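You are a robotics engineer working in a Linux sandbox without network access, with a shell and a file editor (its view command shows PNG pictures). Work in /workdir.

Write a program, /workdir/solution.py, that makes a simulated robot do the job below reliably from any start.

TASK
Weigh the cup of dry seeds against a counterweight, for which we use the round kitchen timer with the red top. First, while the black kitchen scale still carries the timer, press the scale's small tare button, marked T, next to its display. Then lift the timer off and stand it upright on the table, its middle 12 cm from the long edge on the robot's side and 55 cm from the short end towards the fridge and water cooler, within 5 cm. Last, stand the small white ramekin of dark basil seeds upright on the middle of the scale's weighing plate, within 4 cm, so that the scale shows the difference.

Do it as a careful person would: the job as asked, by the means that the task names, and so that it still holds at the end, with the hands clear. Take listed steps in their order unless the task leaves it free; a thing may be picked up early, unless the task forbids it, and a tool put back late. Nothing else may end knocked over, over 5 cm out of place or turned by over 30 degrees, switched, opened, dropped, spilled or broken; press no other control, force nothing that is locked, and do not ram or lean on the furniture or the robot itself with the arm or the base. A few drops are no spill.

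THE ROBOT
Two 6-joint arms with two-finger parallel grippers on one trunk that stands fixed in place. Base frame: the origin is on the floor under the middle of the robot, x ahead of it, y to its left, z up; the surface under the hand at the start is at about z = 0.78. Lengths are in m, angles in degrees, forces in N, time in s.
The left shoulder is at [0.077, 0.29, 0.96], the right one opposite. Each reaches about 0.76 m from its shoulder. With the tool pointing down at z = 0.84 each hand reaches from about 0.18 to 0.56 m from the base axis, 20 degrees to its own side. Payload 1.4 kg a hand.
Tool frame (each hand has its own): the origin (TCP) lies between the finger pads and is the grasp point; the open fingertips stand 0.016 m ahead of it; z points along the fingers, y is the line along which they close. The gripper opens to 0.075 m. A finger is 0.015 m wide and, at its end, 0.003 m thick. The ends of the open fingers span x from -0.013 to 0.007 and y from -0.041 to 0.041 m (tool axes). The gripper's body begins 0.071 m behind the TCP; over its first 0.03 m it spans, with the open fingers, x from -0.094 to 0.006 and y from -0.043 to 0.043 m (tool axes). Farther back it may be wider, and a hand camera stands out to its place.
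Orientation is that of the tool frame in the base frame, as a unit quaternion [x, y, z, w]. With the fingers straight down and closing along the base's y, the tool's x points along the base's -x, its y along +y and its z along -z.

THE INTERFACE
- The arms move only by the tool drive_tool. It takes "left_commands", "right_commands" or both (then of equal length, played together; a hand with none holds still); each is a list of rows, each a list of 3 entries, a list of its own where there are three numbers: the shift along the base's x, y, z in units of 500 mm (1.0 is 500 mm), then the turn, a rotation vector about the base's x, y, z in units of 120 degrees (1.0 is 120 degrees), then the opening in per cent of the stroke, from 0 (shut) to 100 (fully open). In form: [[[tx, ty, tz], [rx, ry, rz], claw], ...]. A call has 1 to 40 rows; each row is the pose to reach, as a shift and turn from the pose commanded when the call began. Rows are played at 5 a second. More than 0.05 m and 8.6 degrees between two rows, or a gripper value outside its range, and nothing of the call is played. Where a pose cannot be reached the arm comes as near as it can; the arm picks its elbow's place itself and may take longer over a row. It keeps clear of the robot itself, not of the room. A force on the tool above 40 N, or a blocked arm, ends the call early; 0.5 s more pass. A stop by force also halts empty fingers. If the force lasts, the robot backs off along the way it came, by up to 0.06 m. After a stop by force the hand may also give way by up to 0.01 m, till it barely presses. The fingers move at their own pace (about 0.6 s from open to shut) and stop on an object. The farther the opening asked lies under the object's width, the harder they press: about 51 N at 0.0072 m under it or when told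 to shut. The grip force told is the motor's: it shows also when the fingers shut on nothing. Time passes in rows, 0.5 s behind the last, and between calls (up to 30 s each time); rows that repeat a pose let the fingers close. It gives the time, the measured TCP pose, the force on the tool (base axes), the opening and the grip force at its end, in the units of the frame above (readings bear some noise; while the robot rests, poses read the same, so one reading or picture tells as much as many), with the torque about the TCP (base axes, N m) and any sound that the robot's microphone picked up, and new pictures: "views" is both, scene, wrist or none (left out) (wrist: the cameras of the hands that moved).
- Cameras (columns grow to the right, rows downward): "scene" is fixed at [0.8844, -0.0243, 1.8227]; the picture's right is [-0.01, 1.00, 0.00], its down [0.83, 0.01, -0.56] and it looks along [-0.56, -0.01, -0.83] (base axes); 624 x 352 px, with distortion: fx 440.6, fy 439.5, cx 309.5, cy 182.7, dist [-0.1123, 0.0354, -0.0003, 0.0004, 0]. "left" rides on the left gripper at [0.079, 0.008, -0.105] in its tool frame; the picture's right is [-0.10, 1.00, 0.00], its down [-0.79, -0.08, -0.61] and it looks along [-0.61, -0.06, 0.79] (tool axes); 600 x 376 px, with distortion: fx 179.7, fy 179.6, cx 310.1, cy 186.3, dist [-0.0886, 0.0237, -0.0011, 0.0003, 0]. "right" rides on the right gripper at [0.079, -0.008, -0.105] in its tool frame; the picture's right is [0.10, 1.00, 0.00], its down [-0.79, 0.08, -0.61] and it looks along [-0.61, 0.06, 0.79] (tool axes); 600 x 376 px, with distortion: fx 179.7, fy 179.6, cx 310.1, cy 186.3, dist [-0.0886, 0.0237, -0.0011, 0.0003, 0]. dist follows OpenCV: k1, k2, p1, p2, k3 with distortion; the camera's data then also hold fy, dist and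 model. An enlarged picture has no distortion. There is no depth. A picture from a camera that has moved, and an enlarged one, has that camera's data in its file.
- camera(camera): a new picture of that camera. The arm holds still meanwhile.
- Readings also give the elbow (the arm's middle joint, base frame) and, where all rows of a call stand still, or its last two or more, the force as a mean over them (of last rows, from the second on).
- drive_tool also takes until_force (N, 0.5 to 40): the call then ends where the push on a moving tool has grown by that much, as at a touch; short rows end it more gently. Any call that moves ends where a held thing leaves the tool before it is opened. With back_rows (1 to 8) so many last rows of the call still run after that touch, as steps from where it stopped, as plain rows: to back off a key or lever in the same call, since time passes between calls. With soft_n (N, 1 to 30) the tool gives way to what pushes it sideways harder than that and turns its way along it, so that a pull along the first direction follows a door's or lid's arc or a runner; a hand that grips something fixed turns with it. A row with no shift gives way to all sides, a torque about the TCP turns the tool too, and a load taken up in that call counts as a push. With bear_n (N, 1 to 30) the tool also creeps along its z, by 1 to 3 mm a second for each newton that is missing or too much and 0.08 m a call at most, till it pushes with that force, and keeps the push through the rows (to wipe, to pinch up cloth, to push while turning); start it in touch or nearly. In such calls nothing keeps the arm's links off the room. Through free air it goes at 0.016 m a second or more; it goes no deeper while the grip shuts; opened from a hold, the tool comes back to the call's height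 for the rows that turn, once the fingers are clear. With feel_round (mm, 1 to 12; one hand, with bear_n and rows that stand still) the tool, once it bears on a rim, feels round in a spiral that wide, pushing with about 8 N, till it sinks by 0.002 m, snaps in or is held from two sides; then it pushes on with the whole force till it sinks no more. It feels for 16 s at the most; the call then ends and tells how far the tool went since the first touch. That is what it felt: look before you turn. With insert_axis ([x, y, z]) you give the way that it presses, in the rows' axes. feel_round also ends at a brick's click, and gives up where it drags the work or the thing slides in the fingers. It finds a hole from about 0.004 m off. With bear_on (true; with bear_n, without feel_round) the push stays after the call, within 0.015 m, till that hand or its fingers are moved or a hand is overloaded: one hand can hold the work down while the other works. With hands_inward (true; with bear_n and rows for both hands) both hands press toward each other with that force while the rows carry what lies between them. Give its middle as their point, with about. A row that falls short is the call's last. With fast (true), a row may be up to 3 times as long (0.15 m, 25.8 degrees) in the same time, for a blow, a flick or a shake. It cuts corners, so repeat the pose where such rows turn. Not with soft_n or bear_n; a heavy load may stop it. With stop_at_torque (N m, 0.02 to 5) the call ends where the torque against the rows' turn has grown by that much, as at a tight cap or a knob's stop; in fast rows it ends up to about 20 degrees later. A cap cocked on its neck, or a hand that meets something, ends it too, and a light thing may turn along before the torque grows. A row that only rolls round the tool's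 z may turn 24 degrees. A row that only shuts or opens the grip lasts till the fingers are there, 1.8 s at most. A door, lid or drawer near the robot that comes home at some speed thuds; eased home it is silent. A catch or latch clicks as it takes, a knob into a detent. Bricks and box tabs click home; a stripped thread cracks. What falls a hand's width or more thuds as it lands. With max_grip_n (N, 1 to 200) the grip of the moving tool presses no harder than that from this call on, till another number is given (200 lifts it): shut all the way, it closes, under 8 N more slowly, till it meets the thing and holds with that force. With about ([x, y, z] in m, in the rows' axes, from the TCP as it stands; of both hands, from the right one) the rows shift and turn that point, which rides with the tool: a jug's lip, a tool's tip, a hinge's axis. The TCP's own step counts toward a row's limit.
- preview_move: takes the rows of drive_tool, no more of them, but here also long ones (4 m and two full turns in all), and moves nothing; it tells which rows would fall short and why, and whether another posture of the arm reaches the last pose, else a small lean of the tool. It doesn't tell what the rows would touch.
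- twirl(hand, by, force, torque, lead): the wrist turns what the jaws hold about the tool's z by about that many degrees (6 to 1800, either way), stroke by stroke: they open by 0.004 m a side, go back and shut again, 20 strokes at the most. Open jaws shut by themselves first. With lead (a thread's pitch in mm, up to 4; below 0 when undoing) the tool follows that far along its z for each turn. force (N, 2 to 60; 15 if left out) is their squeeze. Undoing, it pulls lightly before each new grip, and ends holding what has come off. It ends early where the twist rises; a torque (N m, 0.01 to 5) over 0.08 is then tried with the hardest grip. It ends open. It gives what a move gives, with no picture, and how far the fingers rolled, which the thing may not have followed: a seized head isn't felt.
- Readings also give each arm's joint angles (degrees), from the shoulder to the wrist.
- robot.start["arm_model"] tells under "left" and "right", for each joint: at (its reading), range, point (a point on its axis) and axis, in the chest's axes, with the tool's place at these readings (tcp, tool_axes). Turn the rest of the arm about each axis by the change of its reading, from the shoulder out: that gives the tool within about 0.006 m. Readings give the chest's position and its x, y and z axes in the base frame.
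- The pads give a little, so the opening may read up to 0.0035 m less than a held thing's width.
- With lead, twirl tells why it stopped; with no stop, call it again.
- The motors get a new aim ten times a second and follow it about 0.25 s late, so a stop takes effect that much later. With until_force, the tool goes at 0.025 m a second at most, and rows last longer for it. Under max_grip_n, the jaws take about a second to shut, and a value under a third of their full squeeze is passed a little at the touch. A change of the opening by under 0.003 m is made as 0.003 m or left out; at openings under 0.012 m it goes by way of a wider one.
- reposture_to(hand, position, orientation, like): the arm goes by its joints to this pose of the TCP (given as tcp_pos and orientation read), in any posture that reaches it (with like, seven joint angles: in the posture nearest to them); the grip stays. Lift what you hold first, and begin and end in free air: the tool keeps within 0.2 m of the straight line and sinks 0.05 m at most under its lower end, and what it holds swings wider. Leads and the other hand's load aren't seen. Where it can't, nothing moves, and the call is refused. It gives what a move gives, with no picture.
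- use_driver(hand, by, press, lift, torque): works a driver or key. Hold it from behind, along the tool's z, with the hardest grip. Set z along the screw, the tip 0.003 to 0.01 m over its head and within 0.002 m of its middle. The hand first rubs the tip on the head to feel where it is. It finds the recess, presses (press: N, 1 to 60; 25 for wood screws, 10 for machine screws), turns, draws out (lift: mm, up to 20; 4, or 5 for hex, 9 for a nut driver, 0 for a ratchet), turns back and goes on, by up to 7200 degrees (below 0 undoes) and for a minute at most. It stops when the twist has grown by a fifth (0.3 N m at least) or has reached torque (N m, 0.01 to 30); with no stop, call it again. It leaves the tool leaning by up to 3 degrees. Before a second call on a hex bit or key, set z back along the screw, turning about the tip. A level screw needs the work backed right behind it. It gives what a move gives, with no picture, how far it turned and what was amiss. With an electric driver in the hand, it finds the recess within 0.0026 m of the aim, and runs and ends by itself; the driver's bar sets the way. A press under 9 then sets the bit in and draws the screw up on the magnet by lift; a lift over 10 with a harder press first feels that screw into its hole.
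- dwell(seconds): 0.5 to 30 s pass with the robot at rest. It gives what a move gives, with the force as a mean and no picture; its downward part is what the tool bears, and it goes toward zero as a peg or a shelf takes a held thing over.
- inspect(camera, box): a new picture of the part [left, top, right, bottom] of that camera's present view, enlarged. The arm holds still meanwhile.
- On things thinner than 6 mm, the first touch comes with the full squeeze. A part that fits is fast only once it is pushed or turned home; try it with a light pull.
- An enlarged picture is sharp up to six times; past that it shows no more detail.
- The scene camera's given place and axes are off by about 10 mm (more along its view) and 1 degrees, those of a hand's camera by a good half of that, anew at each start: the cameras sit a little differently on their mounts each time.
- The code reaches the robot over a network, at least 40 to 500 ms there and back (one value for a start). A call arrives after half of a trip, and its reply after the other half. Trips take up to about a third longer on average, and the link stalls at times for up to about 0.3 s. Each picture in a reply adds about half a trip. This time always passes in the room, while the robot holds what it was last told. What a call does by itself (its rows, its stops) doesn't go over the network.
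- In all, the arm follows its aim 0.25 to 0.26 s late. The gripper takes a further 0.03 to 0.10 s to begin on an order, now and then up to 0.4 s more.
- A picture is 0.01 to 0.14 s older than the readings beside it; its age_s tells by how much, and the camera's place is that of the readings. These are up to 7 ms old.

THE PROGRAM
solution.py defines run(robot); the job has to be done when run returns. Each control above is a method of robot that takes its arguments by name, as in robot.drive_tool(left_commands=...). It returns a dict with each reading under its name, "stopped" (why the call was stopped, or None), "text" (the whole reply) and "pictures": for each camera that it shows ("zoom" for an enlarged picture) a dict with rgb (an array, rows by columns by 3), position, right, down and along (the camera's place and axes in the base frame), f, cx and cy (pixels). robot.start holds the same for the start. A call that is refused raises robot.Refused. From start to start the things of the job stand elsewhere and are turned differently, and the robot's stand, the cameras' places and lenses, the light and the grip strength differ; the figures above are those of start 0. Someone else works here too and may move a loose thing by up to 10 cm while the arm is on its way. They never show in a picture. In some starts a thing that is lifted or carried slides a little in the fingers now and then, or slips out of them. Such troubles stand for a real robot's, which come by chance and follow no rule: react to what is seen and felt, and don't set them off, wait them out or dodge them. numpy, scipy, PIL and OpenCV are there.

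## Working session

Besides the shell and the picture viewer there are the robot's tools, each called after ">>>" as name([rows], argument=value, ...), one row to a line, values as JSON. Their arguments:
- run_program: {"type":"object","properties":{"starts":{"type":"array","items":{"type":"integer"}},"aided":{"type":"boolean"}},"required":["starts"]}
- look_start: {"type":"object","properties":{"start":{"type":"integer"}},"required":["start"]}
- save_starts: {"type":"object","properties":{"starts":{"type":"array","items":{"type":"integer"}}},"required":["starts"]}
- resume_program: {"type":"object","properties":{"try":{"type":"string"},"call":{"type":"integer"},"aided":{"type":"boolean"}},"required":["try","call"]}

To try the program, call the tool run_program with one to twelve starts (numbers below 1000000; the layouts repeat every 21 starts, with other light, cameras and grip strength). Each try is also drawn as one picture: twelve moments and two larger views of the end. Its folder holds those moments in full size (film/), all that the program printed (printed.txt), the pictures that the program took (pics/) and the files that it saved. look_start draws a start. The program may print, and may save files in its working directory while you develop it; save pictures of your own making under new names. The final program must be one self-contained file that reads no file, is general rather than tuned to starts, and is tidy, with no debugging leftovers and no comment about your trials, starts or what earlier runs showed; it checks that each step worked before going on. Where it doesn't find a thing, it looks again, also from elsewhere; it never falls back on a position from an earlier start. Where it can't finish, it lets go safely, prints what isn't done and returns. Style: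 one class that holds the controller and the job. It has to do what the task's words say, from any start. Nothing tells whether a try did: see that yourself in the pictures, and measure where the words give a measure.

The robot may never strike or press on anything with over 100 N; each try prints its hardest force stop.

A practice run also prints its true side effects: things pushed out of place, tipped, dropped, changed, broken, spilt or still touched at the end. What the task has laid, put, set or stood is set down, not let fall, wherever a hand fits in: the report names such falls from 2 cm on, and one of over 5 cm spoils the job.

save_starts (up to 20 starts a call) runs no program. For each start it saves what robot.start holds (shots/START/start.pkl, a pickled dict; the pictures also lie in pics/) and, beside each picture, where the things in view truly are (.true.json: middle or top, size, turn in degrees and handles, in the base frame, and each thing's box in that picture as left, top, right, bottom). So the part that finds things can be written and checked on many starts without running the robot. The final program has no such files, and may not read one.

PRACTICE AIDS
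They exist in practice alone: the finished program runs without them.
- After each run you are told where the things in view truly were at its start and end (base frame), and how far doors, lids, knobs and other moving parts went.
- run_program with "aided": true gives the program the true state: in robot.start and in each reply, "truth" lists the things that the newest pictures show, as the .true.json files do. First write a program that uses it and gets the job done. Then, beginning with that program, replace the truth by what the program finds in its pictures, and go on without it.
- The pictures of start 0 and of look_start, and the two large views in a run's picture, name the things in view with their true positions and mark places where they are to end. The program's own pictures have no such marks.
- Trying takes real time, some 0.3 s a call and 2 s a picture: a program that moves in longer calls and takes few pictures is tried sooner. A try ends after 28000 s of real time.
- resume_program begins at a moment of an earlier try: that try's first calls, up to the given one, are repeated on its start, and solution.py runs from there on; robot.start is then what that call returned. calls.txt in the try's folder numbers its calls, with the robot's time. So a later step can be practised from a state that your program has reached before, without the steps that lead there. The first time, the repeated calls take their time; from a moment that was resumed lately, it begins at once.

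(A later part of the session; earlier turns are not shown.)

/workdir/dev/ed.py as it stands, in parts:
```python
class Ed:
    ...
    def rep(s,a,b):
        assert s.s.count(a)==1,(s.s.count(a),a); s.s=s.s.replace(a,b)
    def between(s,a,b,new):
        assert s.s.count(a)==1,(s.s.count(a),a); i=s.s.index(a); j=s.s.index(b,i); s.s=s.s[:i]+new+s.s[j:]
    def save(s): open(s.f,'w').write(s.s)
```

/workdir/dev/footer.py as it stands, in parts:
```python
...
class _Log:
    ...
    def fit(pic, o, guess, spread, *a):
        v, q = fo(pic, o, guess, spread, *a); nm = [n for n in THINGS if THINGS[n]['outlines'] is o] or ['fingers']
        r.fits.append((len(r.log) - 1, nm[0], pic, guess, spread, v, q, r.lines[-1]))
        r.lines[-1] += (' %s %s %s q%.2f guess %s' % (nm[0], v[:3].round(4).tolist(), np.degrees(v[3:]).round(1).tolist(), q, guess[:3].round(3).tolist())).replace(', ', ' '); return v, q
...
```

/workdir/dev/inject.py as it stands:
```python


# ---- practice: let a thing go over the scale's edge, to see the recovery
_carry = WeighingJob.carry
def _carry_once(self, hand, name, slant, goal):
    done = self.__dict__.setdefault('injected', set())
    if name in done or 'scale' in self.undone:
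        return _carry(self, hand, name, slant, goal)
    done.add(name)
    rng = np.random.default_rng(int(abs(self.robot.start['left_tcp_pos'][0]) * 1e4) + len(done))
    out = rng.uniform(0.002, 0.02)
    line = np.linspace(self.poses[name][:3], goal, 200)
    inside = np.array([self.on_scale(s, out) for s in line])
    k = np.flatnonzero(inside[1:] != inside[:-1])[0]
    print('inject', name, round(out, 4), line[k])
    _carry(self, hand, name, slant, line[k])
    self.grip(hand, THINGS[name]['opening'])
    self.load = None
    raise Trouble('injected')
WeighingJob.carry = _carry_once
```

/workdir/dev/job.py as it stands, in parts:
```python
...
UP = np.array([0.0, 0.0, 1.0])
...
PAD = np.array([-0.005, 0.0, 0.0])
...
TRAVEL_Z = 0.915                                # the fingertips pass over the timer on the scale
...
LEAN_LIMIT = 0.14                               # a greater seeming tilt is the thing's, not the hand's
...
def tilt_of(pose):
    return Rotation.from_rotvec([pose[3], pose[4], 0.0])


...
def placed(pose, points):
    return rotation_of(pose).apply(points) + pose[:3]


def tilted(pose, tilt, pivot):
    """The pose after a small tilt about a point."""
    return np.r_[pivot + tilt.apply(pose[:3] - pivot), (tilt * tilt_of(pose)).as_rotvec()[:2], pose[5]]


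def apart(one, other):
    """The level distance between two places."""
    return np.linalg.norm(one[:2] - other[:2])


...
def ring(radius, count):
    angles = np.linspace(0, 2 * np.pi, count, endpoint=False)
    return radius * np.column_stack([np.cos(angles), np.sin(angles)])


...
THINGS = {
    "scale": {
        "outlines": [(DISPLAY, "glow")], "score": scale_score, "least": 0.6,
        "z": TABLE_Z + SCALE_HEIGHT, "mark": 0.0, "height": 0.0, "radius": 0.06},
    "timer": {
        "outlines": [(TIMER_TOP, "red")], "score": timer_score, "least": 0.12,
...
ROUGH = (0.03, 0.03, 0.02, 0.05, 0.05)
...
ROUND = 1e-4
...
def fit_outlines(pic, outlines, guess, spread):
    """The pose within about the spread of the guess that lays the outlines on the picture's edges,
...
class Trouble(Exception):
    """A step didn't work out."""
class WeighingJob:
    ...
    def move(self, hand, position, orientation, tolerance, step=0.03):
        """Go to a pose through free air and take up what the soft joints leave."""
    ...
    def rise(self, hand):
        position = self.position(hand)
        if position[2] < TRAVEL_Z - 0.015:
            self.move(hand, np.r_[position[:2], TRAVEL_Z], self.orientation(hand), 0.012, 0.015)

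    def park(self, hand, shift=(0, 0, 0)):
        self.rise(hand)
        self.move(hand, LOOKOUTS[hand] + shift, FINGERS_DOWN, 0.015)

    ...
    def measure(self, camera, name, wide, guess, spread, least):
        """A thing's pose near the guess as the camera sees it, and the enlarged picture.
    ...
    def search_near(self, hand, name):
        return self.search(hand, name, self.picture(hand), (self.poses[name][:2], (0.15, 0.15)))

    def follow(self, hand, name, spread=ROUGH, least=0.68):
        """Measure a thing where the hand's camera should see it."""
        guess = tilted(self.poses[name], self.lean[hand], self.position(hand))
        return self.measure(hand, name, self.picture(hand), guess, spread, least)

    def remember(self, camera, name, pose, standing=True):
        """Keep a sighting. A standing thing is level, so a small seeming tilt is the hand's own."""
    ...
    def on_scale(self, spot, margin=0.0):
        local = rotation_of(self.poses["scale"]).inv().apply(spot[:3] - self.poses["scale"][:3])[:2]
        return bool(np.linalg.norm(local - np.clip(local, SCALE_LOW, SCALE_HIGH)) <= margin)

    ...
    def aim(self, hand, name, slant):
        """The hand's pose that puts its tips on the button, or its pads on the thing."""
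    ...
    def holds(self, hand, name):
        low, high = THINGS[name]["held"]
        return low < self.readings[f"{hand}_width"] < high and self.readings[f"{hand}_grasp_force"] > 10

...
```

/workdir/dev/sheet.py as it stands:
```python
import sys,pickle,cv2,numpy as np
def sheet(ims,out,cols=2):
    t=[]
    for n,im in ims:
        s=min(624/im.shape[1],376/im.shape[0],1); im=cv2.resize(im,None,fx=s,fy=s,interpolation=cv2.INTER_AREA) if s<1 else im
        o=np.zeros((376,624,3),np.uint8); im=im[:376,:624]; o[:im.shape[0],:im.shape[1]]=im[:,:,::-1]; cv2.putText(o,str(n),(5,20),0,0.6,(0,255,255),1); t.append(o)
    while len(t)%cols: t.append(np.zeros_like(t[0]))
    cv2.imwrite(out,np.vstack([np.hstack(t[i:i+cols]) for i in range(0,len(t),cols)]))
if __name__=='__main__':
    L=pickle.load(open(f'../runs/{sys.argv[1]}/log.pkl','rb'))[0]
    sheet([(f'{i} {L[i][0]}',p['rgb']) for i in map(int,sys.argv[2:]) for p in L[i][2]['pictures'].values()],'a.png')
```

View /workdir/runs/012_start11/film.png

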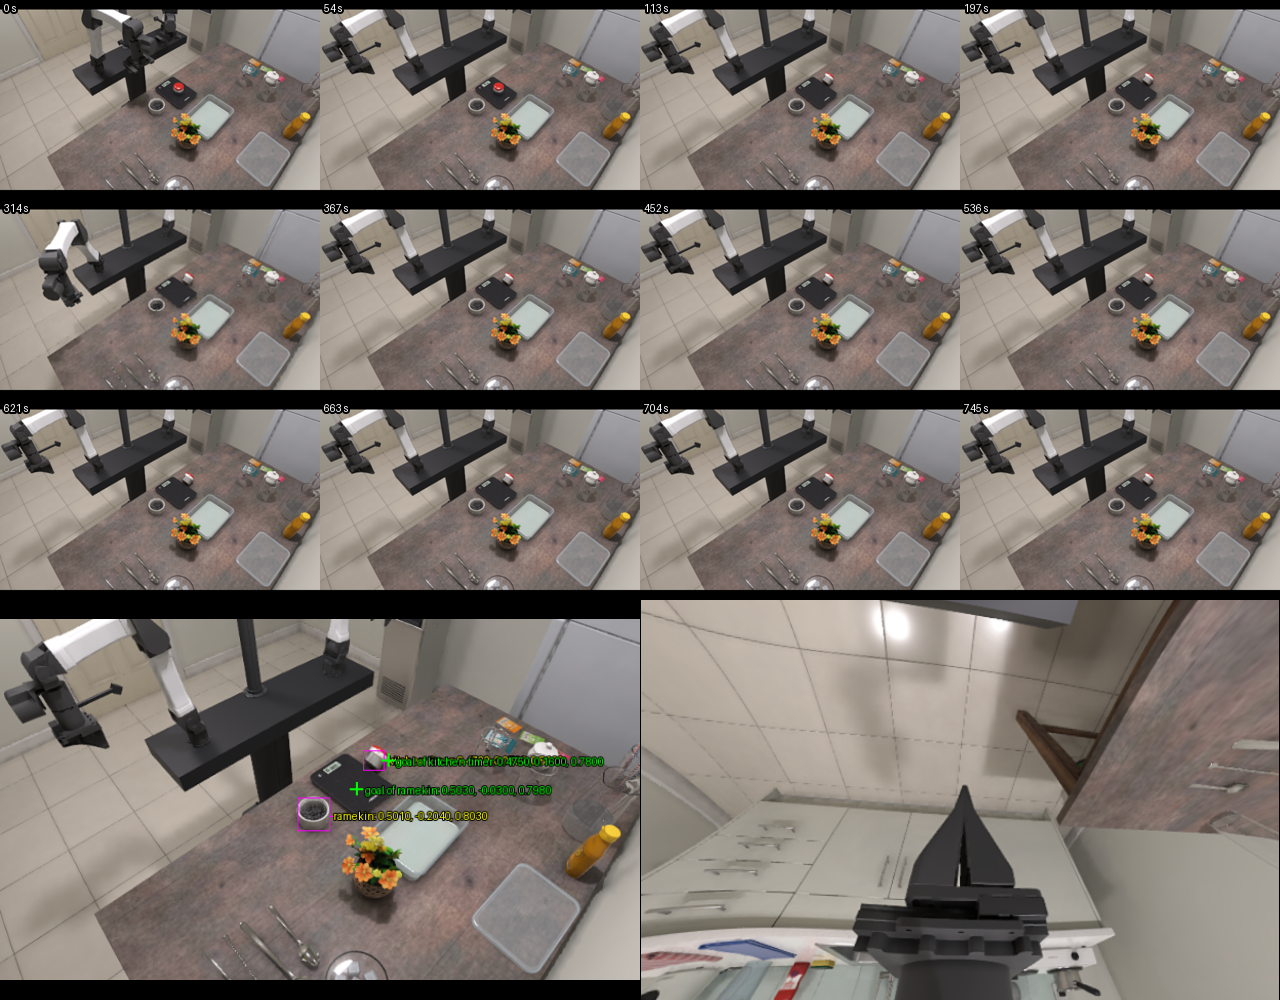

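```bash
cd /workdir && grep -c "" runs/*/printed.txt | wc -l; grep -H "slip\|slid" runs/*/printed.txt; python3 - <<'E'
import glob,pickle,numpy as np
for run in sorted(glob.glob('runs/0*')):
    try: log=pickle.load(open(run+'/log.pkl','rb'))
    except Exception as e: continue
    if isinstance(log,tuple): log=log[0]
    for i,(n,k,r) in enumerate(log):
        if isinstance(r,dict) and r.get('stopped') and 'as was asked' not in r['stopped']:
            tr=[(t['name'],t['centre'],t.get('tilt')) for t in r.get('truth',[]) if t['name'] in ('kitchen timer','ramekin','kitchen scale')]
            print(run,i,r['stopped'][:100],tr)
E
```

```text
49
runs/002_start0/printed.txt:<class 'list'> [{'name': 'kitchen scale tare button', 'centre': [0.299, -0.035, 0.799], 'handles': [[0.299, -0.035, 0.801]], 'moves': 'slides', 'axis': [0.0, 0.0, -1.0], 'now': -0.0, 'shut_open': [0.0, 0.002]}, {'name': 'kitchen timer', 'centre': [0.403, 0.02, 0.815], 'size': [0.062, 0.062, 0.034], 'yaw': -90.0, 'tilt': 0, 'foot_top_z': [0.798, 0.832]}, {'name': 'table front strip', 'top': [0.375, 0.0, 0.78], 'size': [1.12, 0.24], 'yaw': -90.0}, {'name': 'ramekin', 'centre': [0.358, -0.145, 0.803], 'size': [0.09, 0.088, 0.046], 'yaw': 94.0, 'tilt': 0, 'foot_top_z': [0.78, 0.826]}, {'name': 'kitchen scale pan', 'top': [0.403, 0.02, 0.798], 'size': [0.146, 0.14], 'yaw': -90.0}, {'name': 'dial', 'centre': [0.403, 0.02, 0.846], 'moves': 'turns', 'axis': [0.0, 0.0, -1.0], 'pivot': [0.403, 0.02, 0.837], 'now': 0.0, 'shut_open': [0.0, 355.0]}, {'name': 'kitchen scale', 'centre': [0.385, 0.02, 0.789], 'size': [0.17, 0.22, 0.018], 'yaw': -90.0, 'tilt': 0, 'foot_top_z': [0.78, 0.798]}, {'name': 'artificial flower bunch', 'centre': [0.644, -0.193, 0.877], 'size': [0.133, 0.173, 0.15], 'yaw': -90.0, 'tilt': 0, 'foot_top_z':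 [0.802, 0.952]}, {'name': 'woven flower basket', 'centre': [0.657, -0.185, 0.826], 'size': [0.111, 0.111, 0.093], 'yaw': -90.0, 'tilt': 0, 'foot_top_z': [0.78, 0.873]}, {'name': 'clear plastic tub', 'centre': [0.65, 0.0, 0.812], 'size': [0.251, 0.178, 0.064], 'yaw': -88.0, 'tilt': 0, 'foot_top_z': [0.78, 0.844]}, {'name': 'coconut jelly', 'centre': [0.649, 0.0, 0.79], 'corners': [[0.724, -0.103, 0.797], [0.715, 0.109, 0.797], [0.576, 0.103, 0.797], [0.585, -0.109, 0.797]], 'top_z': 0.797}, {'name': 'glass mug', 'centre': [0.612, 0.432, 0.846], 'size': [0.137, 0.088, 0.132], 'yaw': 110.0, 'tilt': 0, 'foot_top_z': [0.78, 0.912]}]
runs/009_start9/printed.txt:Looking again: the ramekin has slid in the fingers.
runs/010_start1016/printed.txt:Looking again: the ramekin has slid in the fingers.
runs/010_start5/printed.txt:Looking again: the timer has slid in the fingers.
runs/010_start5/printed.txt:Looking again: the timer has slid in the fingers.Traceback (most recent call last):
  File "<stdin>", line 6, in <module>
ValueError: not enough values to unpack (expected 3, got 2)
```

```bash
cd /workdir/dev && python3 - <<'E'
import pickle,cv2,numpy as np
from sheet import sheet
ims=[]
for run,idx in (('012_start0',[92,95,100]),('012_start2',[83,87]),('012_start11',[83,86,93])):
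    L=pickle.load(open(f'../runs/{run}/log.pkl','rb'))[0]
    for i in idx:
        for p in L[i][2]['pictures'].values(): ims.append((f'{run} {i}',p['rgb']))
sheet(ims,'a.png',3)
E
```

```text
(no output)
```

View /workdir/dev/a.png

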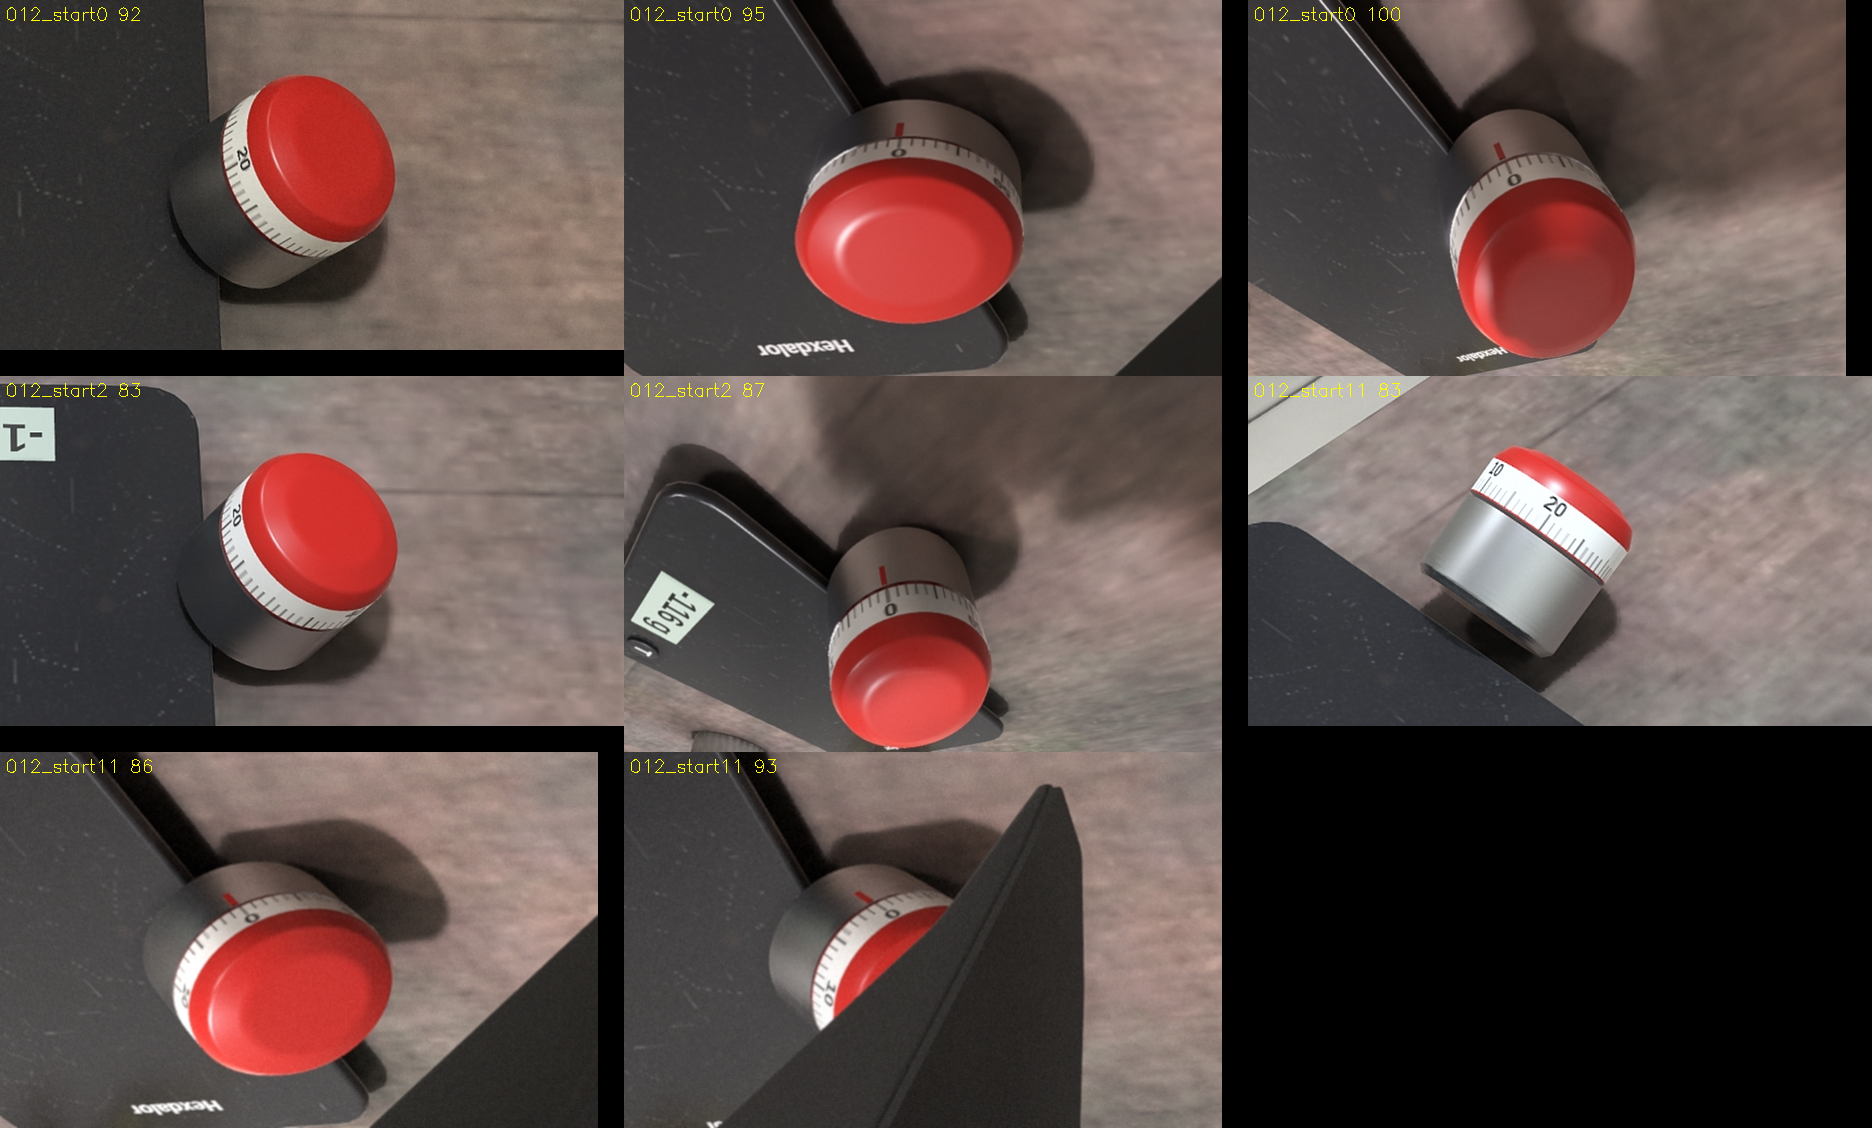

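```bash
cd /workdir && python3 - <<'E'
import glob,pickle,numpy as np
for run in sorted(glob.glob('runs/0*')):
    try: log=pickle.load(open(run+'/log.pkl','rb'))
    except Exception as e: continue
    if isinstance(log,tuple): log=log[0]
    if len(log[0])!=3: continue
    for i,(n,k,r) in enumerate(log):
        if isinstance(r,dict) and r.get('stopped') and 'as was asked' not in r['stopped']:
            tr=[(t['name'],t['centre'],t.get('tilt')) for t in r.get('truth',[]) if t['name'] in ('kitchen timer','ramekin','kitchen scale')]
            print(run,i,r['stopped'][:100],tr)
E
grep -H "Looking" runs/0{0,10,11}*/printed.txt | cut -c1-150; cd dev; python3 summ.py ../runs/009* ../runs/010* ../runs/011* 2>&1 | grep -o "^[^ ]*\|[0-9]* slide [a-z]* -\?[0-9]*" | tr '\n' ' '
```

```text
runs/007_start3 203 stopped in row 13 (right hand): the held thing left the tool; the commanded pose is now the measured [('kitchen timer', [0.364, 0.17, 0.797], 0), ('ramekin', [0.415, -0.056, 0.821], 0), ('kitchen scale', [0.385, -0.027, 0.789], 0)]
runs/007_start3/printed.txt:Looking again: the right hand was stopped in row 13 (right hand): the held thing left the tool; the commanded pose is now 
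runs/007_start5/printed.txt:Looking again: the timer isn't to be seen standing.
runs/007_start5/printed.txt:Looking again: the timer isn't to be seen standing.
runs/007_start5/printed.txt:Looking again: the timer isn't to be seen standing.
runs/007_start5/printed.txt:Looking again: the timer isn't to be seen standing.
runs/007_start5/printed.txt:Looking again: the timer isn't to be seen standing.
runs/007_start5/printed.txt:Looking again: the timer isn't to be seen standing.
runs/009_start1019/printed.txt:Looking again: the display doesn't show zero.
runs/009_start1019/printed.txt:Looking again: the fingers didn't get round the timer.
runs/009_start5/printed.txt:Looking again: the ramekin isn't to be seen standing.
runs/009_start5/printed.txt:Looking again: the ramekin isn't to be seen standing.
runs/009_start5/printed.txt:Looking again: the ramekin isn't to be seen standing.
runs/009_start5/printed.txt:Looking again: the ramekin isn't to be seen standing.
runs/009_start5/printed.txt:Looking again: the ramekin isn't to be seen standing.
runs/009_start5/printed.txt:Looking again: the ramekin isn't to be seen standing.
runs/009_start5/printed.txt:Looking again: the ramekin isn't to be seen standing.
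runs/009_start5/printed.txt:Looking again: the ramekin isn't to be seen standing.
runs/009_start5/printed.txt:Looking again: the ramekin isn't to be seen standing.
runs/009_start5/printed.txt:Looking again: the ramekin isn't to be seen standing.
runs/009_start5/printed.txt:Looking again: the ramekin isn't to be seen standing.
runs/009_start5/printed.txt:Looking again: the ramekin isn't to be seen standing.
runs/009_start5/printed.txt:Looking again: the ramekin isn't to be seen standing.
runs/009_start5/printed.txt:Looking again: the ramekin isn't to be seen standing.
runs/009_start9/printed.txt:Looking again: the ramekin has slid in the fingers.
runs/010_start1016/printed.txt:Looking again: the ramekin has slid in the fingers.
runs/010_start5/printed.txt:Looking again: the timer isn't where it was.
runs/010_start5/printed.txt:Looking again: the timer has slid in the fingers.
runs/010_start5/printed.txt:Looking again: the fingers didn't get round the timer.
runs/010_start5/printed.txt:Looking again: the fingers didn't get round the timer.
runs/010_start5/printed.txt:Looking again: the timer has slid in the fingers.
runs/010_start5/printed.txt:Looking again: the fingers didn't get round the timer.
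runs/010_start5/printed.txt:Looking again: the fingers didn't get round the timer.
runs/010_start5/printed.txt:Looking again: the fingers didn't get round the timer.
runs/010_start5/printed.txt:Looking again: the fingers didn't get round the timer.
runs/010_start5/printed.txt:Looking again: the fingers didn't get round the timer.
runs/010_start5/printed.txt:Looking again: the fingers didn't get round the timer.
runs/010_start5/printed.txt:Looking again: the fingers didn't get round the timer.
runs/010_start5/printed.txt:Looking again: the fingers didn't get round the timer.
runs/010_start5/printed.txt:Looking again: the fingers didn't get round the timer.
runs/010_start5/printed.txt:Looking again: the fingers didn't get round the timer.
runs/010_start5/printed.txt:Looking again: the fingers didn't get round the timer.
09_start1019 /009_start16 111 slide mekin -5 /009_start18 74 slide timer -8 s/009_start3 s/009_start5 139 slide mekin -13 141 slide mekin 9 s/009_start9 118 slide mekin -7 119 slide mekin -8 /010_start10 10_start1004 10_start1006 10_start1008 113 slide mekin -6 10_start1016 107 slide mekin -16 10_start1018 /010_start12 /010_start14 /010_start15 /010_start17 /010_start19 s/010_start5 90 slide timer 7 11_start1012 11_start1013 /011_start11 s/011_start5 113 slide mekin -5 119 slide mekin -5 s/011_start9 
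```

```bash
cd /workdir/dev && cp job.py job_v3.py && cat ed.py && cat > lean1.py <<'E'
import pickle,sys,time,numpy as np
from job import *
def leaning(pic,thing,guess,sig=0.3,tilt=0.45,n=6):
    out=[]
    for t in ring(tilt,n):
        g=tilted(guess,Rotation.from_rotvec([*t,0]),guess[:3]+thing['mark']*UP)
        out.append(fit_outlines(pic,thing['outlines'],g,np.r_[0.03,0.03,0.02,sig,sig,ROUND]))
    return out
for run in sys.argv[1:]:
    log,fits=pickle.load(open(f'../runs/{run}/log.pkl','rb'))
    c=0
    for i,nm,pic,guess,spread,v,q,line in fits:
        if nm not in('timer','ramekin') or guess[3:5].any() or spread[0]<0.02: continue
        tr=None
        for n,k,r in log[:i+1][::-1]:
            tt=[t for t in r.get('truth',[]) if t['name'].endswith(nm)]
            if tt: tr=tt[0];break
        if tr.get('tilt',0)<5: continue
        c+=1
        if c>5: break
        t0=time.time(); o=leaning(pic,THINGS[nm],guess); dt=time.time()-t0
        h=0.017 if nm=='timer' else 0.023
        f=lambda v,q:'%s %s q%.2f'%(((placed(v,[0,0,h])-tr['centre'])*1000).round().tolist(),np.degrees(v[3:5]).round().tolist(),q)
        print(run,line[:30],'true tilt',tr['tilt'],'old',f(v,q),'%.1fs'%dt)
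        for x in sorted(o,key=lambda x:-x[1]): print('     ',f(*x))
E
python3 lean1.py 012_start0 012_start2 012_start11 012_start4
```

```text
class Ed:
    def __init__(s,f='job.py'): s.f=f; s.s=open(f).read()
    def rep(s,a,b):
        assert s.s.count(a)==1,(s.s.count(a),a); s.s=s.s.replace(a,b)
    def between(s,a,b,new):
        assert s.s.count(a)==1,(s.s.count(a),a); i=s.s.index(a); j=s.s.index(b,i); s.s=s.s[:i]+new+s.s[j:]
    def save(s): open(s.f,'w').write(s.s)
012_start0 92 scene find true tilt 30 old [8.0, 4.0, 1.0] [-7.0, 3.0] q0.60 1.3s
      [6.0, -3.0, -3.0] [-29.0, -0.0] q1.00
      [6.0, -3.0, -3.0] [-29.0, -0.0] q0.99
      [6.0, -3.0, -3.0] [-29.0, -0.0] q0.99
      [6.0, -3.0, -3.0] [-29.0, -0.0] q0.99
      [-17.0, 39.0, 10.0] [50.0, 43.0] q0.82
      [-18.0, 39.0, 9.0] [49.0, 43.0] q0.82
012_start0 95 left find true tilt 30 old [20.0, 14.0, -12.0] [-16.0, -3.0] q0.83 1.1s
      [15.0, 14.0, -5.0] [-28.0, -3.0] q1.00
      [15.0, 14.0, -5.0] [-28.0, -3.0] q1.00
      [15.0, 14.0, -5.0] [-28.0, -3.0] q1.00
      [17.0, 12.0, -7.0] [-29.0, -4.0] q0.96
      [21.0, 11.0, -15.0] [-17.0, -2.0] q0.83
      [23.0, 10.0, -15.0] [-17.0, -4.0] q0.79
012_start0 100 left search_near<home_in<p true tilt 30 old [22.0, -8.0, -27.0] [-6.0, -2.0] q0.46 0.6s
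      [7.0, -10.0, 7.0] [-32.0, -5.0] q1.00
      [5.0, -10.0, 8.0] [-32.0, -4.0] q1.00
      [5.0, -10.0, 8.0] [-32.0, -4.0] q1.00
      [5.0, -10.0, 8.0] [-32.0, -4.0] q1.00
      [5.0, -10.0, 8.0] [-32.0, -4.0] q1.00
      [5.0, -10.0, 8.0] [-32.0, -4.0] q1.00
012_start0 101 left search_near<home_in<p true tilt 30 old [25.0, -18.0, -6.0] [-6.0, -4.0] q0.40 2.3s
      [8.0, -11.0, 5.0] [-27.0, 2.0] q0.75
      [9.0, -9.0, 5.0] [-23.0, -2.0] q0.72
      [10.0, -13.0, 4.0] [-29.0, 3.0] q0.71
      [10.0, -10.0, 4.0] [-24.0, -6.0] q0.68
      [15.0, -13.0, 2.0] [-24.0, -9.0] q0.62
      [14.0, -12.0, 2.0] [-23.0, -8.0] q0.58
012_start0 107 scene find true tilt 30 old [9.0, 3.0, 3.0] [-7.0, 3.0] q0.61 0.8s
      [5.0, -3.0, -3.0] [-29.0, -0.0] q0.99
      [5.0, -3.0, -3.0] [-29.0, -0.0] q0.99
      [5.0, -3.0, -3.0] [-29.0, -0.0] q0.99
      [6.0, -3.0, -3.0] [-29.0, -0.0] q0.99
      [6.0, -3.0, -3.0] [-29.0, -0.0] q0.99
      [-13.0, 38.0, 20.0] [55.0, 44.0] q0.83
012_start2 83 scene find true tilt 24 old [-20.0, 14.0, -27.0] [-20.0, 1.0] q0.86 0.3s
      [-2.0, 8.0, 1.0] [-23.0, 1.0] q0.97
      [-2.0, 8.0, 1.0] [-23.0, 1.0] q0.97
      [-2.0, 8.0, 1.0] [-23.0, 1.0] q0.97
      [-1.0, 8.0, 2.0] [-23.0, 1.0] q0.97
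      [-1.0, 8.0, 2.0] [-23.0, 1.0] q0.97
      [-2.0, 8.0, 1.0] [-23.0, 1.0] q0.97
012_start2 87 left search_near<home_in<pi true tilt 24 old [16.0, -15.0, -9.0] [-10.0, -2.0] q0.47 1.2s
      [4.0, -13.0, 12.0] [-27.0, -4.0] q1.00
      [4.0, -13.0, 12.0] [-27.0, -4.0] q0.99
      [4.0, -13.0, 12.0] [-27.0, -4.0] q0.99
      [4.0, -13.0, 12.0] [-27.0, -4.0] q0.99
      [11.0, -15.0, 8.0] [-20.0, -9.0] q0.75
      [6.0, -13.0, 10.0] [-19.0, -1.0] q0.75
012_start2 88 left search_near<home_in<pi true tilt 24 old [35.0, -44.0, -3.0] [-5.0, -0.0] q0.47 2.4s
      [11.0, -19.0, 8.0] [-21.0, 2.0] q0.65
      [23.0, -32.0, 3.0] [-23.0, 12.0] q0.56
      [12.0, -21.0, 7.0] [-20.0, 2.0] q0.56
      [17.0, -24.0, 6.0] [-22.0, -11.0] q0.53
      [4.0, -11.0, 11.0] [24.0, 43.0] q0.51
      [12.0, -19.0, 8.0] [27.0, 39.0] q0.49
012_start2 94 scene find true tilt 24 old [-21.0, 14.0, -29.0] [-20.0, 1.0] q0.86 0.3s
      [-2.0, 8.0, 1.0] [-23.0, 1.0] q0.97
      [-2.0, 8.0, 1.0] [-23.0, 1.0] q0.97
      [-2.0, 8.0, 1.0] [-23.0, 1.0] q0.97
      [-2.0, 8.0, 1.0] [-23.0, 1.0] q0.97
      [-1.0, 8.0, 2.0] [-23.0, 1.0] q0.97
      [-1.0, 8.0, 2.0] [-23.0, 1.0] q0.97
012_start2 98 left search_near<home_in<pi true tilt 24 old [6.0, -7.0, 8.0] [-10.0, -3.0] q0.54 1.8s
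      [3.0, -12.0, 13.0] [-26.0, -4.0] q0.96
      [3.0, -12.0, 13.0] [-27.0, -4.0] q0.96
      [-21.0, 14.0, 22.0] [30.0, 48.0] q0.82
      [8.0, -12.0, 13.0] [-32.0, -21.0] q0.58
      [16.0, -10.0, 10.0] [-21.0, -29.0] q0.50
      [18.0, -11.0, 2.0] [-7.0, -10.0] q0.43
012_start11 83 scene find true tilt 52 old [20.0, -11.0, 4.0] [-3.0, 3.0] q0.18 2.2s
      [15.0, -21.0, 15.0] [-29.0, 10.0] q0.62
      [14.0, -19.0, 13.0] [-29.0, 10.0] q0.61
      [15.0, -21.0, 15.0] [-29.0, 10.0] q0.60
      [17.0, -24.0, 18.0] [-30.0, 10.0] q0.60
      [2.0, -1.0, -5.0] [-28.0, 9.0] q0.57
      [-9.0, 17.0, -21.0] [-39.0, 7.0] q0.54
012_start11 86 left find true tilt 52 old [-0.0, 42.0, -24.0] [-7.0, -1.0] q0.29 1.0s
      [11.0, 13.0, -16.0] [-50.0, -2.0] q1.00
      [11.0, 13.0, -16.0] [-50.0, -2.0] q1.00
      [40.0, 32.0, -5.0] [-18.0, -68.0] q0.97
      [40.0, 32.0, -5.0] [-18.0, -68.0] q0.94
      [11.0, 43.0, -22.0] [4.0, -13.0] q0.29
      [-5.0, 44.0, -20.0] [-1.0, 8.0] q0.29
012_start11 87 left find true tilt 52 old [20.0, 35.0, -22.0] [0.0, 1.0] q0.24 1.9s
      [45.0, -16.0, -54.0] [-29.0, 9.0] q0.57
      [33.0, -6.0, -44.0] [-30.0, 10.0] q0.54
      [20.0, 10.0, -32.0] [-28.0, 16.0] q0.46
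      [51.0, 3.0, -45.0] [-13.0, -23.0] q0.38
      [10.0, 52.0, -6.0] [-5.0, -14.0] q0.35
      [37.0, 31.0, -23.0] [5.0, -28.0] q0.28
012_start11 90 left find true tilt 52 old [8.0, 33.0, -17.0] [-10.0, -5.0] q0.46 1.5s
      [10.0, 13.0, -14.0] [-50.0, -2.0] q1.00
      [38.0, 31.0, -6.0] [-18.0, -62.0] q1.00
      [38.0, 31.0, -6.0] [-18.0, -62.0] q1.00
      [18.0, 6.0, -27.0] [-41.0, 4.0] q0.81
      [54.0, -13.0, -58.0] [-19.0, -18.0] q0.56
      [14.0, 22.0, -26.0] [-11.0, -0.0] q0.40
012_start11 93 left find true tilt 52 old [-21.0, 71.0, 10.0] [-3.0, -1.0] q0.17 2.2s
      [3.0, 25.0, 1.0] [-45.0, -8.0] q0.31
      [-9.0, 39.0, 7.0] [-36.0, -4.0] q0.29
      [-4.0, 46.0, 18.0] [-34.0, -21.0] q0.26
      [3.0, 68.0, 32.0] [-2.0, -47.0] q0.26
      [-18.0, 74.0, 40.0] [-12.0, -27.0] q0.25
      [-35.0, 65.0, -3.0] [-9.0, 23.0] q0.18
012_start4 217 scene find true tilt 17 old [1.0, 5.0, 7.0] [17.0, -1.0] q0.92 1.1s
      [1.0, 5.0, 7.0] [17.0, -1.0] q0.92
      [1.0, 5.0, 7.0] [17.0, -1.0] q0.92
      [1.0, 5.0, 7.0] [17.0, -1.0] q0.92
      [1.0, 5.0, 7.0] [17.0, -1.0] q0.92
      [-32.0, 4.0, -56.0] [19.0, -3.0] q0.73
      [-1.0, 2.0, -1.0] [-4.0, -18.0] q0.38
012_start4 221 right search_near<home_in< true tilt 17 old [4.0, 4.0, -6.0] [12.0, 3.0] q0.52 1.9s
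      [3.0, 3.0, 2.0] [16.0, -2.0] q0.97
      [3.0, 3.0, 2.0] [16.0, -2.0] q0.97
      [3.0, 8.0, -4.0] [19.0, 3.0] q0.57
      [18.0, 9.0, -13.0] [10.0, -11.0] q0.37
      [-2.0, 1.0, -21.0] [-10.0, 21.0] q0.34
      [-1.0, -9.0, 0.0] [-23.0, -1.0] q0.29
```

```bash
cd /workdir/dev && python3 - <<'E'
from ed import Ed
e=Ed()
e.rep('''SLIDING = (0.001,''','''LEANING = (0.03, 0.03, 0.02, 0.3, 0.3)
SLIDING = (0.001,''')
e.rep('''def finger_outlines(width):''','''def fit_leaning(pic, thing, guess):
    """Good fits of a round thing that leans to some side, as it does on the scale's edge."""
    for tilt in ring(0.45, 5):
        leaning = tilted(guess, Rotation.from_rotvec([*tilt, 0.0]), guess[:3] + thing["mark"] * UP)
        pose, share = fit_outlines(pic, thing["outlines"], leaning, np.r_[LEANING, ROUND])
        if share > 0.85 and LEAN_LIMIT < tilt_of(pose).magnitude() < TILT_LIMIT:
            yield pose, share


def finger_outlines(width):''')
e.rep('''is the thing's, not the hand's
''','''is the thing's, not the hand's
TILT_LIMIT = 0.95
''')
e.rep('''        pose, share = fit_outlines(close, thing["outlines"], guess, np.r_[spread, 0.2 if name == "scale" else ROUND])
        if share < least or tilt_of(pose).magnitude() > 0.7:
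''','''        pose, share = fit_outlines(close, thing["outlines"], guess, np.r_[spread, 0.2 if name == "scale" else ROUND])
        if name != "scale" and spread == ROUGH and share < 0.9:
            pose, share = max([(pose, share), *fit_leaning(close, thing, guess)], key=lambda fit: fit[1])
        if share < least or tilt_of(pose).magnitude() > TILT_LIMIT:
''')
e.rep('''def lathe(profile):''','''def along_axis(pose, point, z):
    """The place at height z on the line through a point along a thing's axis."""
    axis = tilt_of(pose).apply(UP)
    return point + axis * (z - point[2]) / axis[2]


def lathe(profile):''')
e.rep('''        elif name == "timer":
            reach, contact = 0.029 * UP, PAD
''','''        elif name == "timer":                   # beside the scale, the fingertips have to stay above that
            beside_scale = self.on_scale(pose, 0.05) and not self.on_scale(pose)
            reach, contact = (0.042 if beside_scale else 0.029) * UP, PAD
''')
e.between('''    def home_in(self''','''    def holds(self''','''    def off_line(self, hand, name, slant):
        """How far the hand is from the line along which it comes down on a thing."""
        position = self.position(hand)
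        return apart(along_axis(self.poses[name], self.aim(hand, name, slant)[0], position[2]), position)

    def home_in(self, hand, name, slant, heights):
        """Come down over a thing through these heights, looking at each; ends lined up at the last."""
        self.park(hand)
        level = -1
        for _ in range(12):
            target, orientation = self.aim(hand, name, slant)
            if self.off_line(hand, name, slant) > 0.02:
                level = -1
                self.rise(hand)
            if level < 0:
                self.move(hand, along_axis(self.poses[name], target, TRAVEL_Z), orientation, 0.008)
                seen = self.search_near(hand, name) or self.follow(hand, name)
            else:
                self.move(hand, along_axis(self.poses[name], target, target[2] + heights[level]), orientation, 0.003)
                seen = self.follow(hand, name) or self.search_near(hand, name)
            if not seen:
                raise Trouble(f"the {name} isn't where it was")
            self.remember(hand, name, seen[0])
            off = self.off_line(hand, name, slant)
            if level == len(heights) - 1 and off < 0.003:
                return
            if off < (0.02 if level < 0 else 0.008):
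                level = min(level + 1, len(heights) - 1)
        raise Trouble(f"the hand couldn't be lined up with the {name}")

''')
e.rep('''            off = self.aim(hand, name, slant)[0] - self.position(hand)
            if np.linalg.norm(off) < 0.005 or np.linalg.norm(off[:2]) > 0.012:
                break
        if np.linalg.norm(off) > 0.009:
''','''            off = np.linalg.norm(self.aim(hand, name, slant)[0] - self.position(hand))
            if off < 0.005 or self.off_line(hand, name, slant) > 0.012:
                break
        if off > 0.009:
''')
e.save()
E
cat > lean2.py <<'E'
import pickle,sys,glob,numpy as np
from multiprocessing import Pool
from job import *
def one(run):
    out=[]
    try: log,fits=pickle.load(open(run+'/log.pkl','rb'))
    except Exception: return out
    for f in fits:
        if len(f)!=8: continue
        i,nm,pic,guess,spread,v,q,line=f
        if nm not in('timer','ramekin') or np.ndim(spread)==0 or spread[0]<0.02 or q>=0.9: continue
        tr=None
        for n,k,r in log[:i+1][::-1]:
            tt=[t for t in r.get('truth',[]) if t['name'].endswith(nm)]
            if tt: tr=tt[0];break
        if tr is None or tr.get('tilt',0)>5: continue
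        o=list(fit_leaning(pic,THINGS[nm],guess))
        out.append((run[-14:],line[:35],nm,round(q,2),[(np.degrees(p[3:5]).round().tolist(),round(s,2)) for p,s in o]))
    return out
if __name__=='__main__':
    res=sum(Pool(8).map(one,sorted(glob.glob('../runs/009*')+glob.glob('../runs/010*')+glob.glob('../runs/011*'))),[])
    print(len(res),'weak upright fits')
    for r in res:
        if r[-1]: print(r)
E
nproc; time python3 lean2.py
```

```text
2
106 weak upright fits
('/009_start1019', '54 right follow<pick<tare', 'timer', np.float64(0.79), [([-21.0, 23.0], np.float64(0.86))])
('/009_start1019', '151 left follow<pick', 'timer', np.float64(0.78), [([21.0, 25.0], np.float64(0.87))])
('ns/009_start16', '68 left follow<pick', 'timer', np.float64(0.81), [([24.0, 26.0], np.float64(0.9))])
('/010_start1006', '66 left follow<pick', 'timer', np.float64(0.87), [([24.0, 25.0], np.float64(0.93)), ([24.0, 25.0], np.float64(0.93))])
('/010_start1016', '69 left follow<pick', 'timer', np.float64(0.85), [([18.0, 19.0], np.float64(0.92)), ([18.0, 19.0], np.float64(0.89))])
('/010_start1018', '62 left follow<pick', 'timer', np.float64(0.89), [([22.0, 24.0], np.float64(0.93)), ([22.0, 24.0], np.float64(0.9))])
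('uns/010_start5', '155 left follow<pick', 'timer', np.float64(0.89), [([24.0, 24.0], np.float64(0.9)), ([24.0, 24.0], np.float64(0.94))])
('uns/010_start5', '186 left follow<pick', 'timer', np.float64(0.83), [([17.0, 16.0], np.float64(0.92)), ([16.0, 16.0], np.float64(0.93))])
('uns/010_start5', '207 left follow<pick', 'timer', np.float64(0.89), [([17.0, 16.0], np.float64(0.94)), ([17.0, 16.0], np.float64(0.94))])
('uns/010_start5', '291 left follow<pick', 'timer', np.float64(0.89), [([16.0, 16.0], np.float64(0.92)), ([16.0, 16.0], np.float64(0.9))])
real	2m10.981s
user	3m54.517s
sys	0m1.702s
```

```bash
cd /workdir/dev && python3 - <<'E'
from ed import Ed
e=Ed()
e.rep('''    def measure(self, camera, name, wide, guess, spread, least):''','''    def measure(self, camera, name, wide, guess, spread, least, may_lean=False):''')
e.rep('''        if name != "scale" and spread == ROUGH and share < 0.9:''','''        if may_lean and share < 0.9:''')
e.rep('''guess, ROUGH, 0.77)''','''guess, ROUGH, 0.77, may_lean=name != "scale")''')
e.save()
E
cd .. && cat dev/job.py dev/inject.py dev/footer.py > solution.py
```

```text
(no output)
```

>>> run_program(starts=[0,2,4,11], aided=true)

```text
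start 0: the program ran to its end; ended at 307 s after 188 calls; force stops 0; side effects: none; picture: runs/013_start0/film.png
truly, at the start (base frame, m): kitchen scale tare button middle [0.299, -0.035, 0.799], slid to -0.0 (shut 0.0, open 0.002); kitchen timer middle [0.403, 0.02, 0.815], turned -90.0 degrees; table front strip top [0.375, 0.0, 0.78], turned -90.0 degrees; ramekin middle [0.358, -0.145, 0.803], turned 94.0 degrees; kitchen scale pan top [0.403, 0.02, 0.798], turned -90.0 degrees; dial middle [0.403, 0.02, 0.846], turned to 0.0 degrees (shut 0.0, open 355.0); kitchen scale middle [0.385, 0.02, 0.789], turned -90.0 degrees; artificial flower bunch middle [0.644, -0.193, 0.877], turned -90.0 degrees; woven flower basket middle [0.657, -0.185, 0.826], turned -90.0 degrees; clear plastic tub middle [0.65, 0.0, 0.812], turned -88.0 degrees; coconut jelly middle [0.649, 0.0, 0.79]; glass mug middle [0.612, 0.432, 0.846], turned 110.0 degrees
truly, at the end (base frame, m): kitchen scale tare button middle [0.299, -0.035, 0.799], slid to -0.0 (shut 0.0, open 0.002); kitchen timer middle [0.385, 0.193, 0.797], turned 116.0 degrees; table front strip top [0.375, 0.0, 0.78], turned -90.0 degrees; ramekin middle [0.41, 0.03, 0.821], turned 97.0 degrees; kitchen scale pan top [0.403, 0.02, 0.798], turned -90.0 degrees
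truly, parts that move: kitchen scale tare button slides from 0 (shut) to 2 (open) mm: -0 at the start, -0 to 1.2 on the way, -0 at the end; dial turns from 0 (shut) to 355 (open) degrees: 0 at the start, 0 to 2.2 on the way, 1 at the end
inject timer 0.0136 [0.35018231 0.11557692 0.79163928]
Looking again: injected.
inject ramekin 0.0168 [ 0.37673137 -0.08534977  0.78097073]
Looking again: injected.
Done: the scale is tared, the timer stands at its place and the ramekin on the plate.

start 2: the program ran to its end; ended at 246 s after 189 calls; force stops 0; side effects: none; picture: runs/013_start2/film.png
truly, at the start (base frame, m): kitchen scale tare button middle [0.299, -0.135, 0.799], slid to -0.0 (shut 0.0, open 0.002); kitchen timer middle [0.403, -0.08, 0.815], turned -90.0 degrees; table front strip top [0.375, -0.1, 0.78], turned -90.0 degrees; ramekin middle [0.435, -0.321, 0.803], turned -87.0 degrees; kitchen scale pan top [0.403, -0.08, 0.798], turned -90.0 degrees; dial middle [0.403, -0.08, 0.846], turned to 0.0 degrees (shut 0.0, open 355.0); kitchen scale middle [0.385, -0.08, 0.789], turned -90.0 degrees; artificial flower bunch middle [0.644, -0.293, 0.877], turned -90.0 degrees; woven flower basket middle [0.657, -0.285, 0.826], turned -90.0 degrees; clear plastic tub middle [0.65, -0.1, 0.812], turned -88.0 degrees; coconut jelly middle [0.649, -0.1, 0.79]
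truly, at the end (base frame, m): kitchen scale tare button middle [0.299, -0.135, 0.799], slid to -0.0 (shut 0.0, open 0.002); kitchen timer middle [0.38, 0.098, 0.797], turned -87.0 degrees; table front strip top [0.375, -0.1, 0.78], turned -90.0 degrees; ramekin middle [0.414, -0.079, 0.821], turned -66.0 degrees; kitchen scale pan top [0.403, -0.08, 0.798], turned -90.0 degrees
truly, parts that move: kitchen scale tare button slides from 0 (shut) to 2 (open) mm: -0 at the start, -0 to 0.9 on the way, -0 at the end; dial turns from 0 (shut) to 355 (open) degrees: 0 at the start, 0 to 0.4 on the way, 0.3 at the end
inject timer 0.0068 [0.37787753 0.01940905 0.79625946]
Looking again: injected.
inject ramekin 0.0146 [ 0.41371638 -0.17160355  0.79364791]
Looking again: injected.
Done: the scale is tared, the timer stands at its place and the ramekin on the plate.

start 4: the program ran to its end; ended at 344 s after 213 calls; force stops 0; side effects: none; picture: runs/013_start4/film.png
truly, at the start (base frame, m): kitchen scale tare button middle [0.399, -0.035, 0.799], slid to -0.0 (shut 0.0, open 0.002); kitchen timer middle [0.503, 0.02, 0.815], turned -90.0 degrees; table front strip top [0.475, 0.0, 0.78], turned -90.0 degrees; ramekin middle [0.41, -0.161, 0.803], turned -121.0 degrees; kitchen scale pan top [0.503, 0.02, 0.798], turned -90.0 degrees; dial middle [0.503, 0.02, 0.846], turned to 0.0 degrees (shut 0.0, open 355.0); kitchen scale middle [0.485, 0.02, 0.789], turned -90.0 degrees
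truly, at the end (base frame, m): kitchen scale tare button middle [0.399, -0.035, 0.799], slid to -0.0 (shut 0.0, open 0.002); kitchen timer middle [0.48, 0.2, 0.797], turned -92.0 degrees; table front strip top [0.475, 0.0, 0.78], turned -90.0 degrees; ramekin middle [0.512, 0.02, 0.821], turned -122.0 degrees; kitchen scale pan top [0.503, 0.02, 0.798], turned -90.0 degrees
truly, parts that move: kitchen scale tare button slides from 0 (shut) to 2 (open) mm: -0 at the start, -0 to 0.6 on the way, -0 at the end; dial turns from 0 (shut) to 355 (open) degrees: 0 at the start, 0 to 1.1 on the way, 0.4 at the end
inject timer 0.0186 [0.48489672 0.12844498 0.79131192]
Looking again: injected.
inject ramekin 0.0067 [ 0.45748094 -0.06691033  0.79000629]
Looking again: injected.
Looking again: the ramekin has slid in the fingers.
Done: the scale is tared, the timer stands at its place and the ramekin on the plate.

start 11: the program ran to its end; ended at 257 s after 190 calls; force stops 0; side effects: none; picture: runs/013_start11/film.png
truly, at the start (base frame, m): kitchen scale tare button middle [0.399, -0.085, 0.799], slid to -0.0 (shut 0.0, open 0.002); kitchen timer middle [0.503, -0.03, 0.815], turned -90.0 degrees; table front strip top [0.475, -0.05, 0.78], turned -90.0 degrees; ramekin middle [0.501, -0.204, 0.803], turned 164.0 degrees; kitchen scale pan top [0.503, -0.03, 0.798], turned -90.0 degrees; dial middle [0.503, -0.03, 0.846], turned to 0.0 degrees (shut 0.0, open 355.0); kitchen scale middle [0.485, -0.03, 0.789], turned -90.0 degrees; artificial flower bunch middle [0.744, -0.243, 0.877], turned -90.0 degrees
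truly, at the end (base frame, m): kitchen scale tare button middle [0.399, -0.085, 0.799], slid to -0.0 (shut 0.0, open 0.002); kitchen timer middle [0.484, 0.147, 0.797], turned -113.0 degrees; table front strip top [0.475, -0.05, 0.78], turned -90.0 degrees; ramekin middle [0.509, -0.021, 0.821], turned -179.0 degrees
truly, parts that move: kitchen scale tare button slides from 0 (shut) to 2 (open) mm: -0 at the start, -0 to 0.6 on the way, -0 at the end; dial turns from 0 (shut) to 355 (open) degrees: 0 at the start, 0 to 1 on the way, 1 at the end
inject timer 0.0059 [0.48864978 0.05628389 0.79054664]
Looking again: injected.
inject ramekin 0.0178 [ 0.50156665 -0.13770096  0.7837451 ]
Looking again: injected.
Done: the scale is tared, the timer stands at its place and the ramekin on the plate.
```

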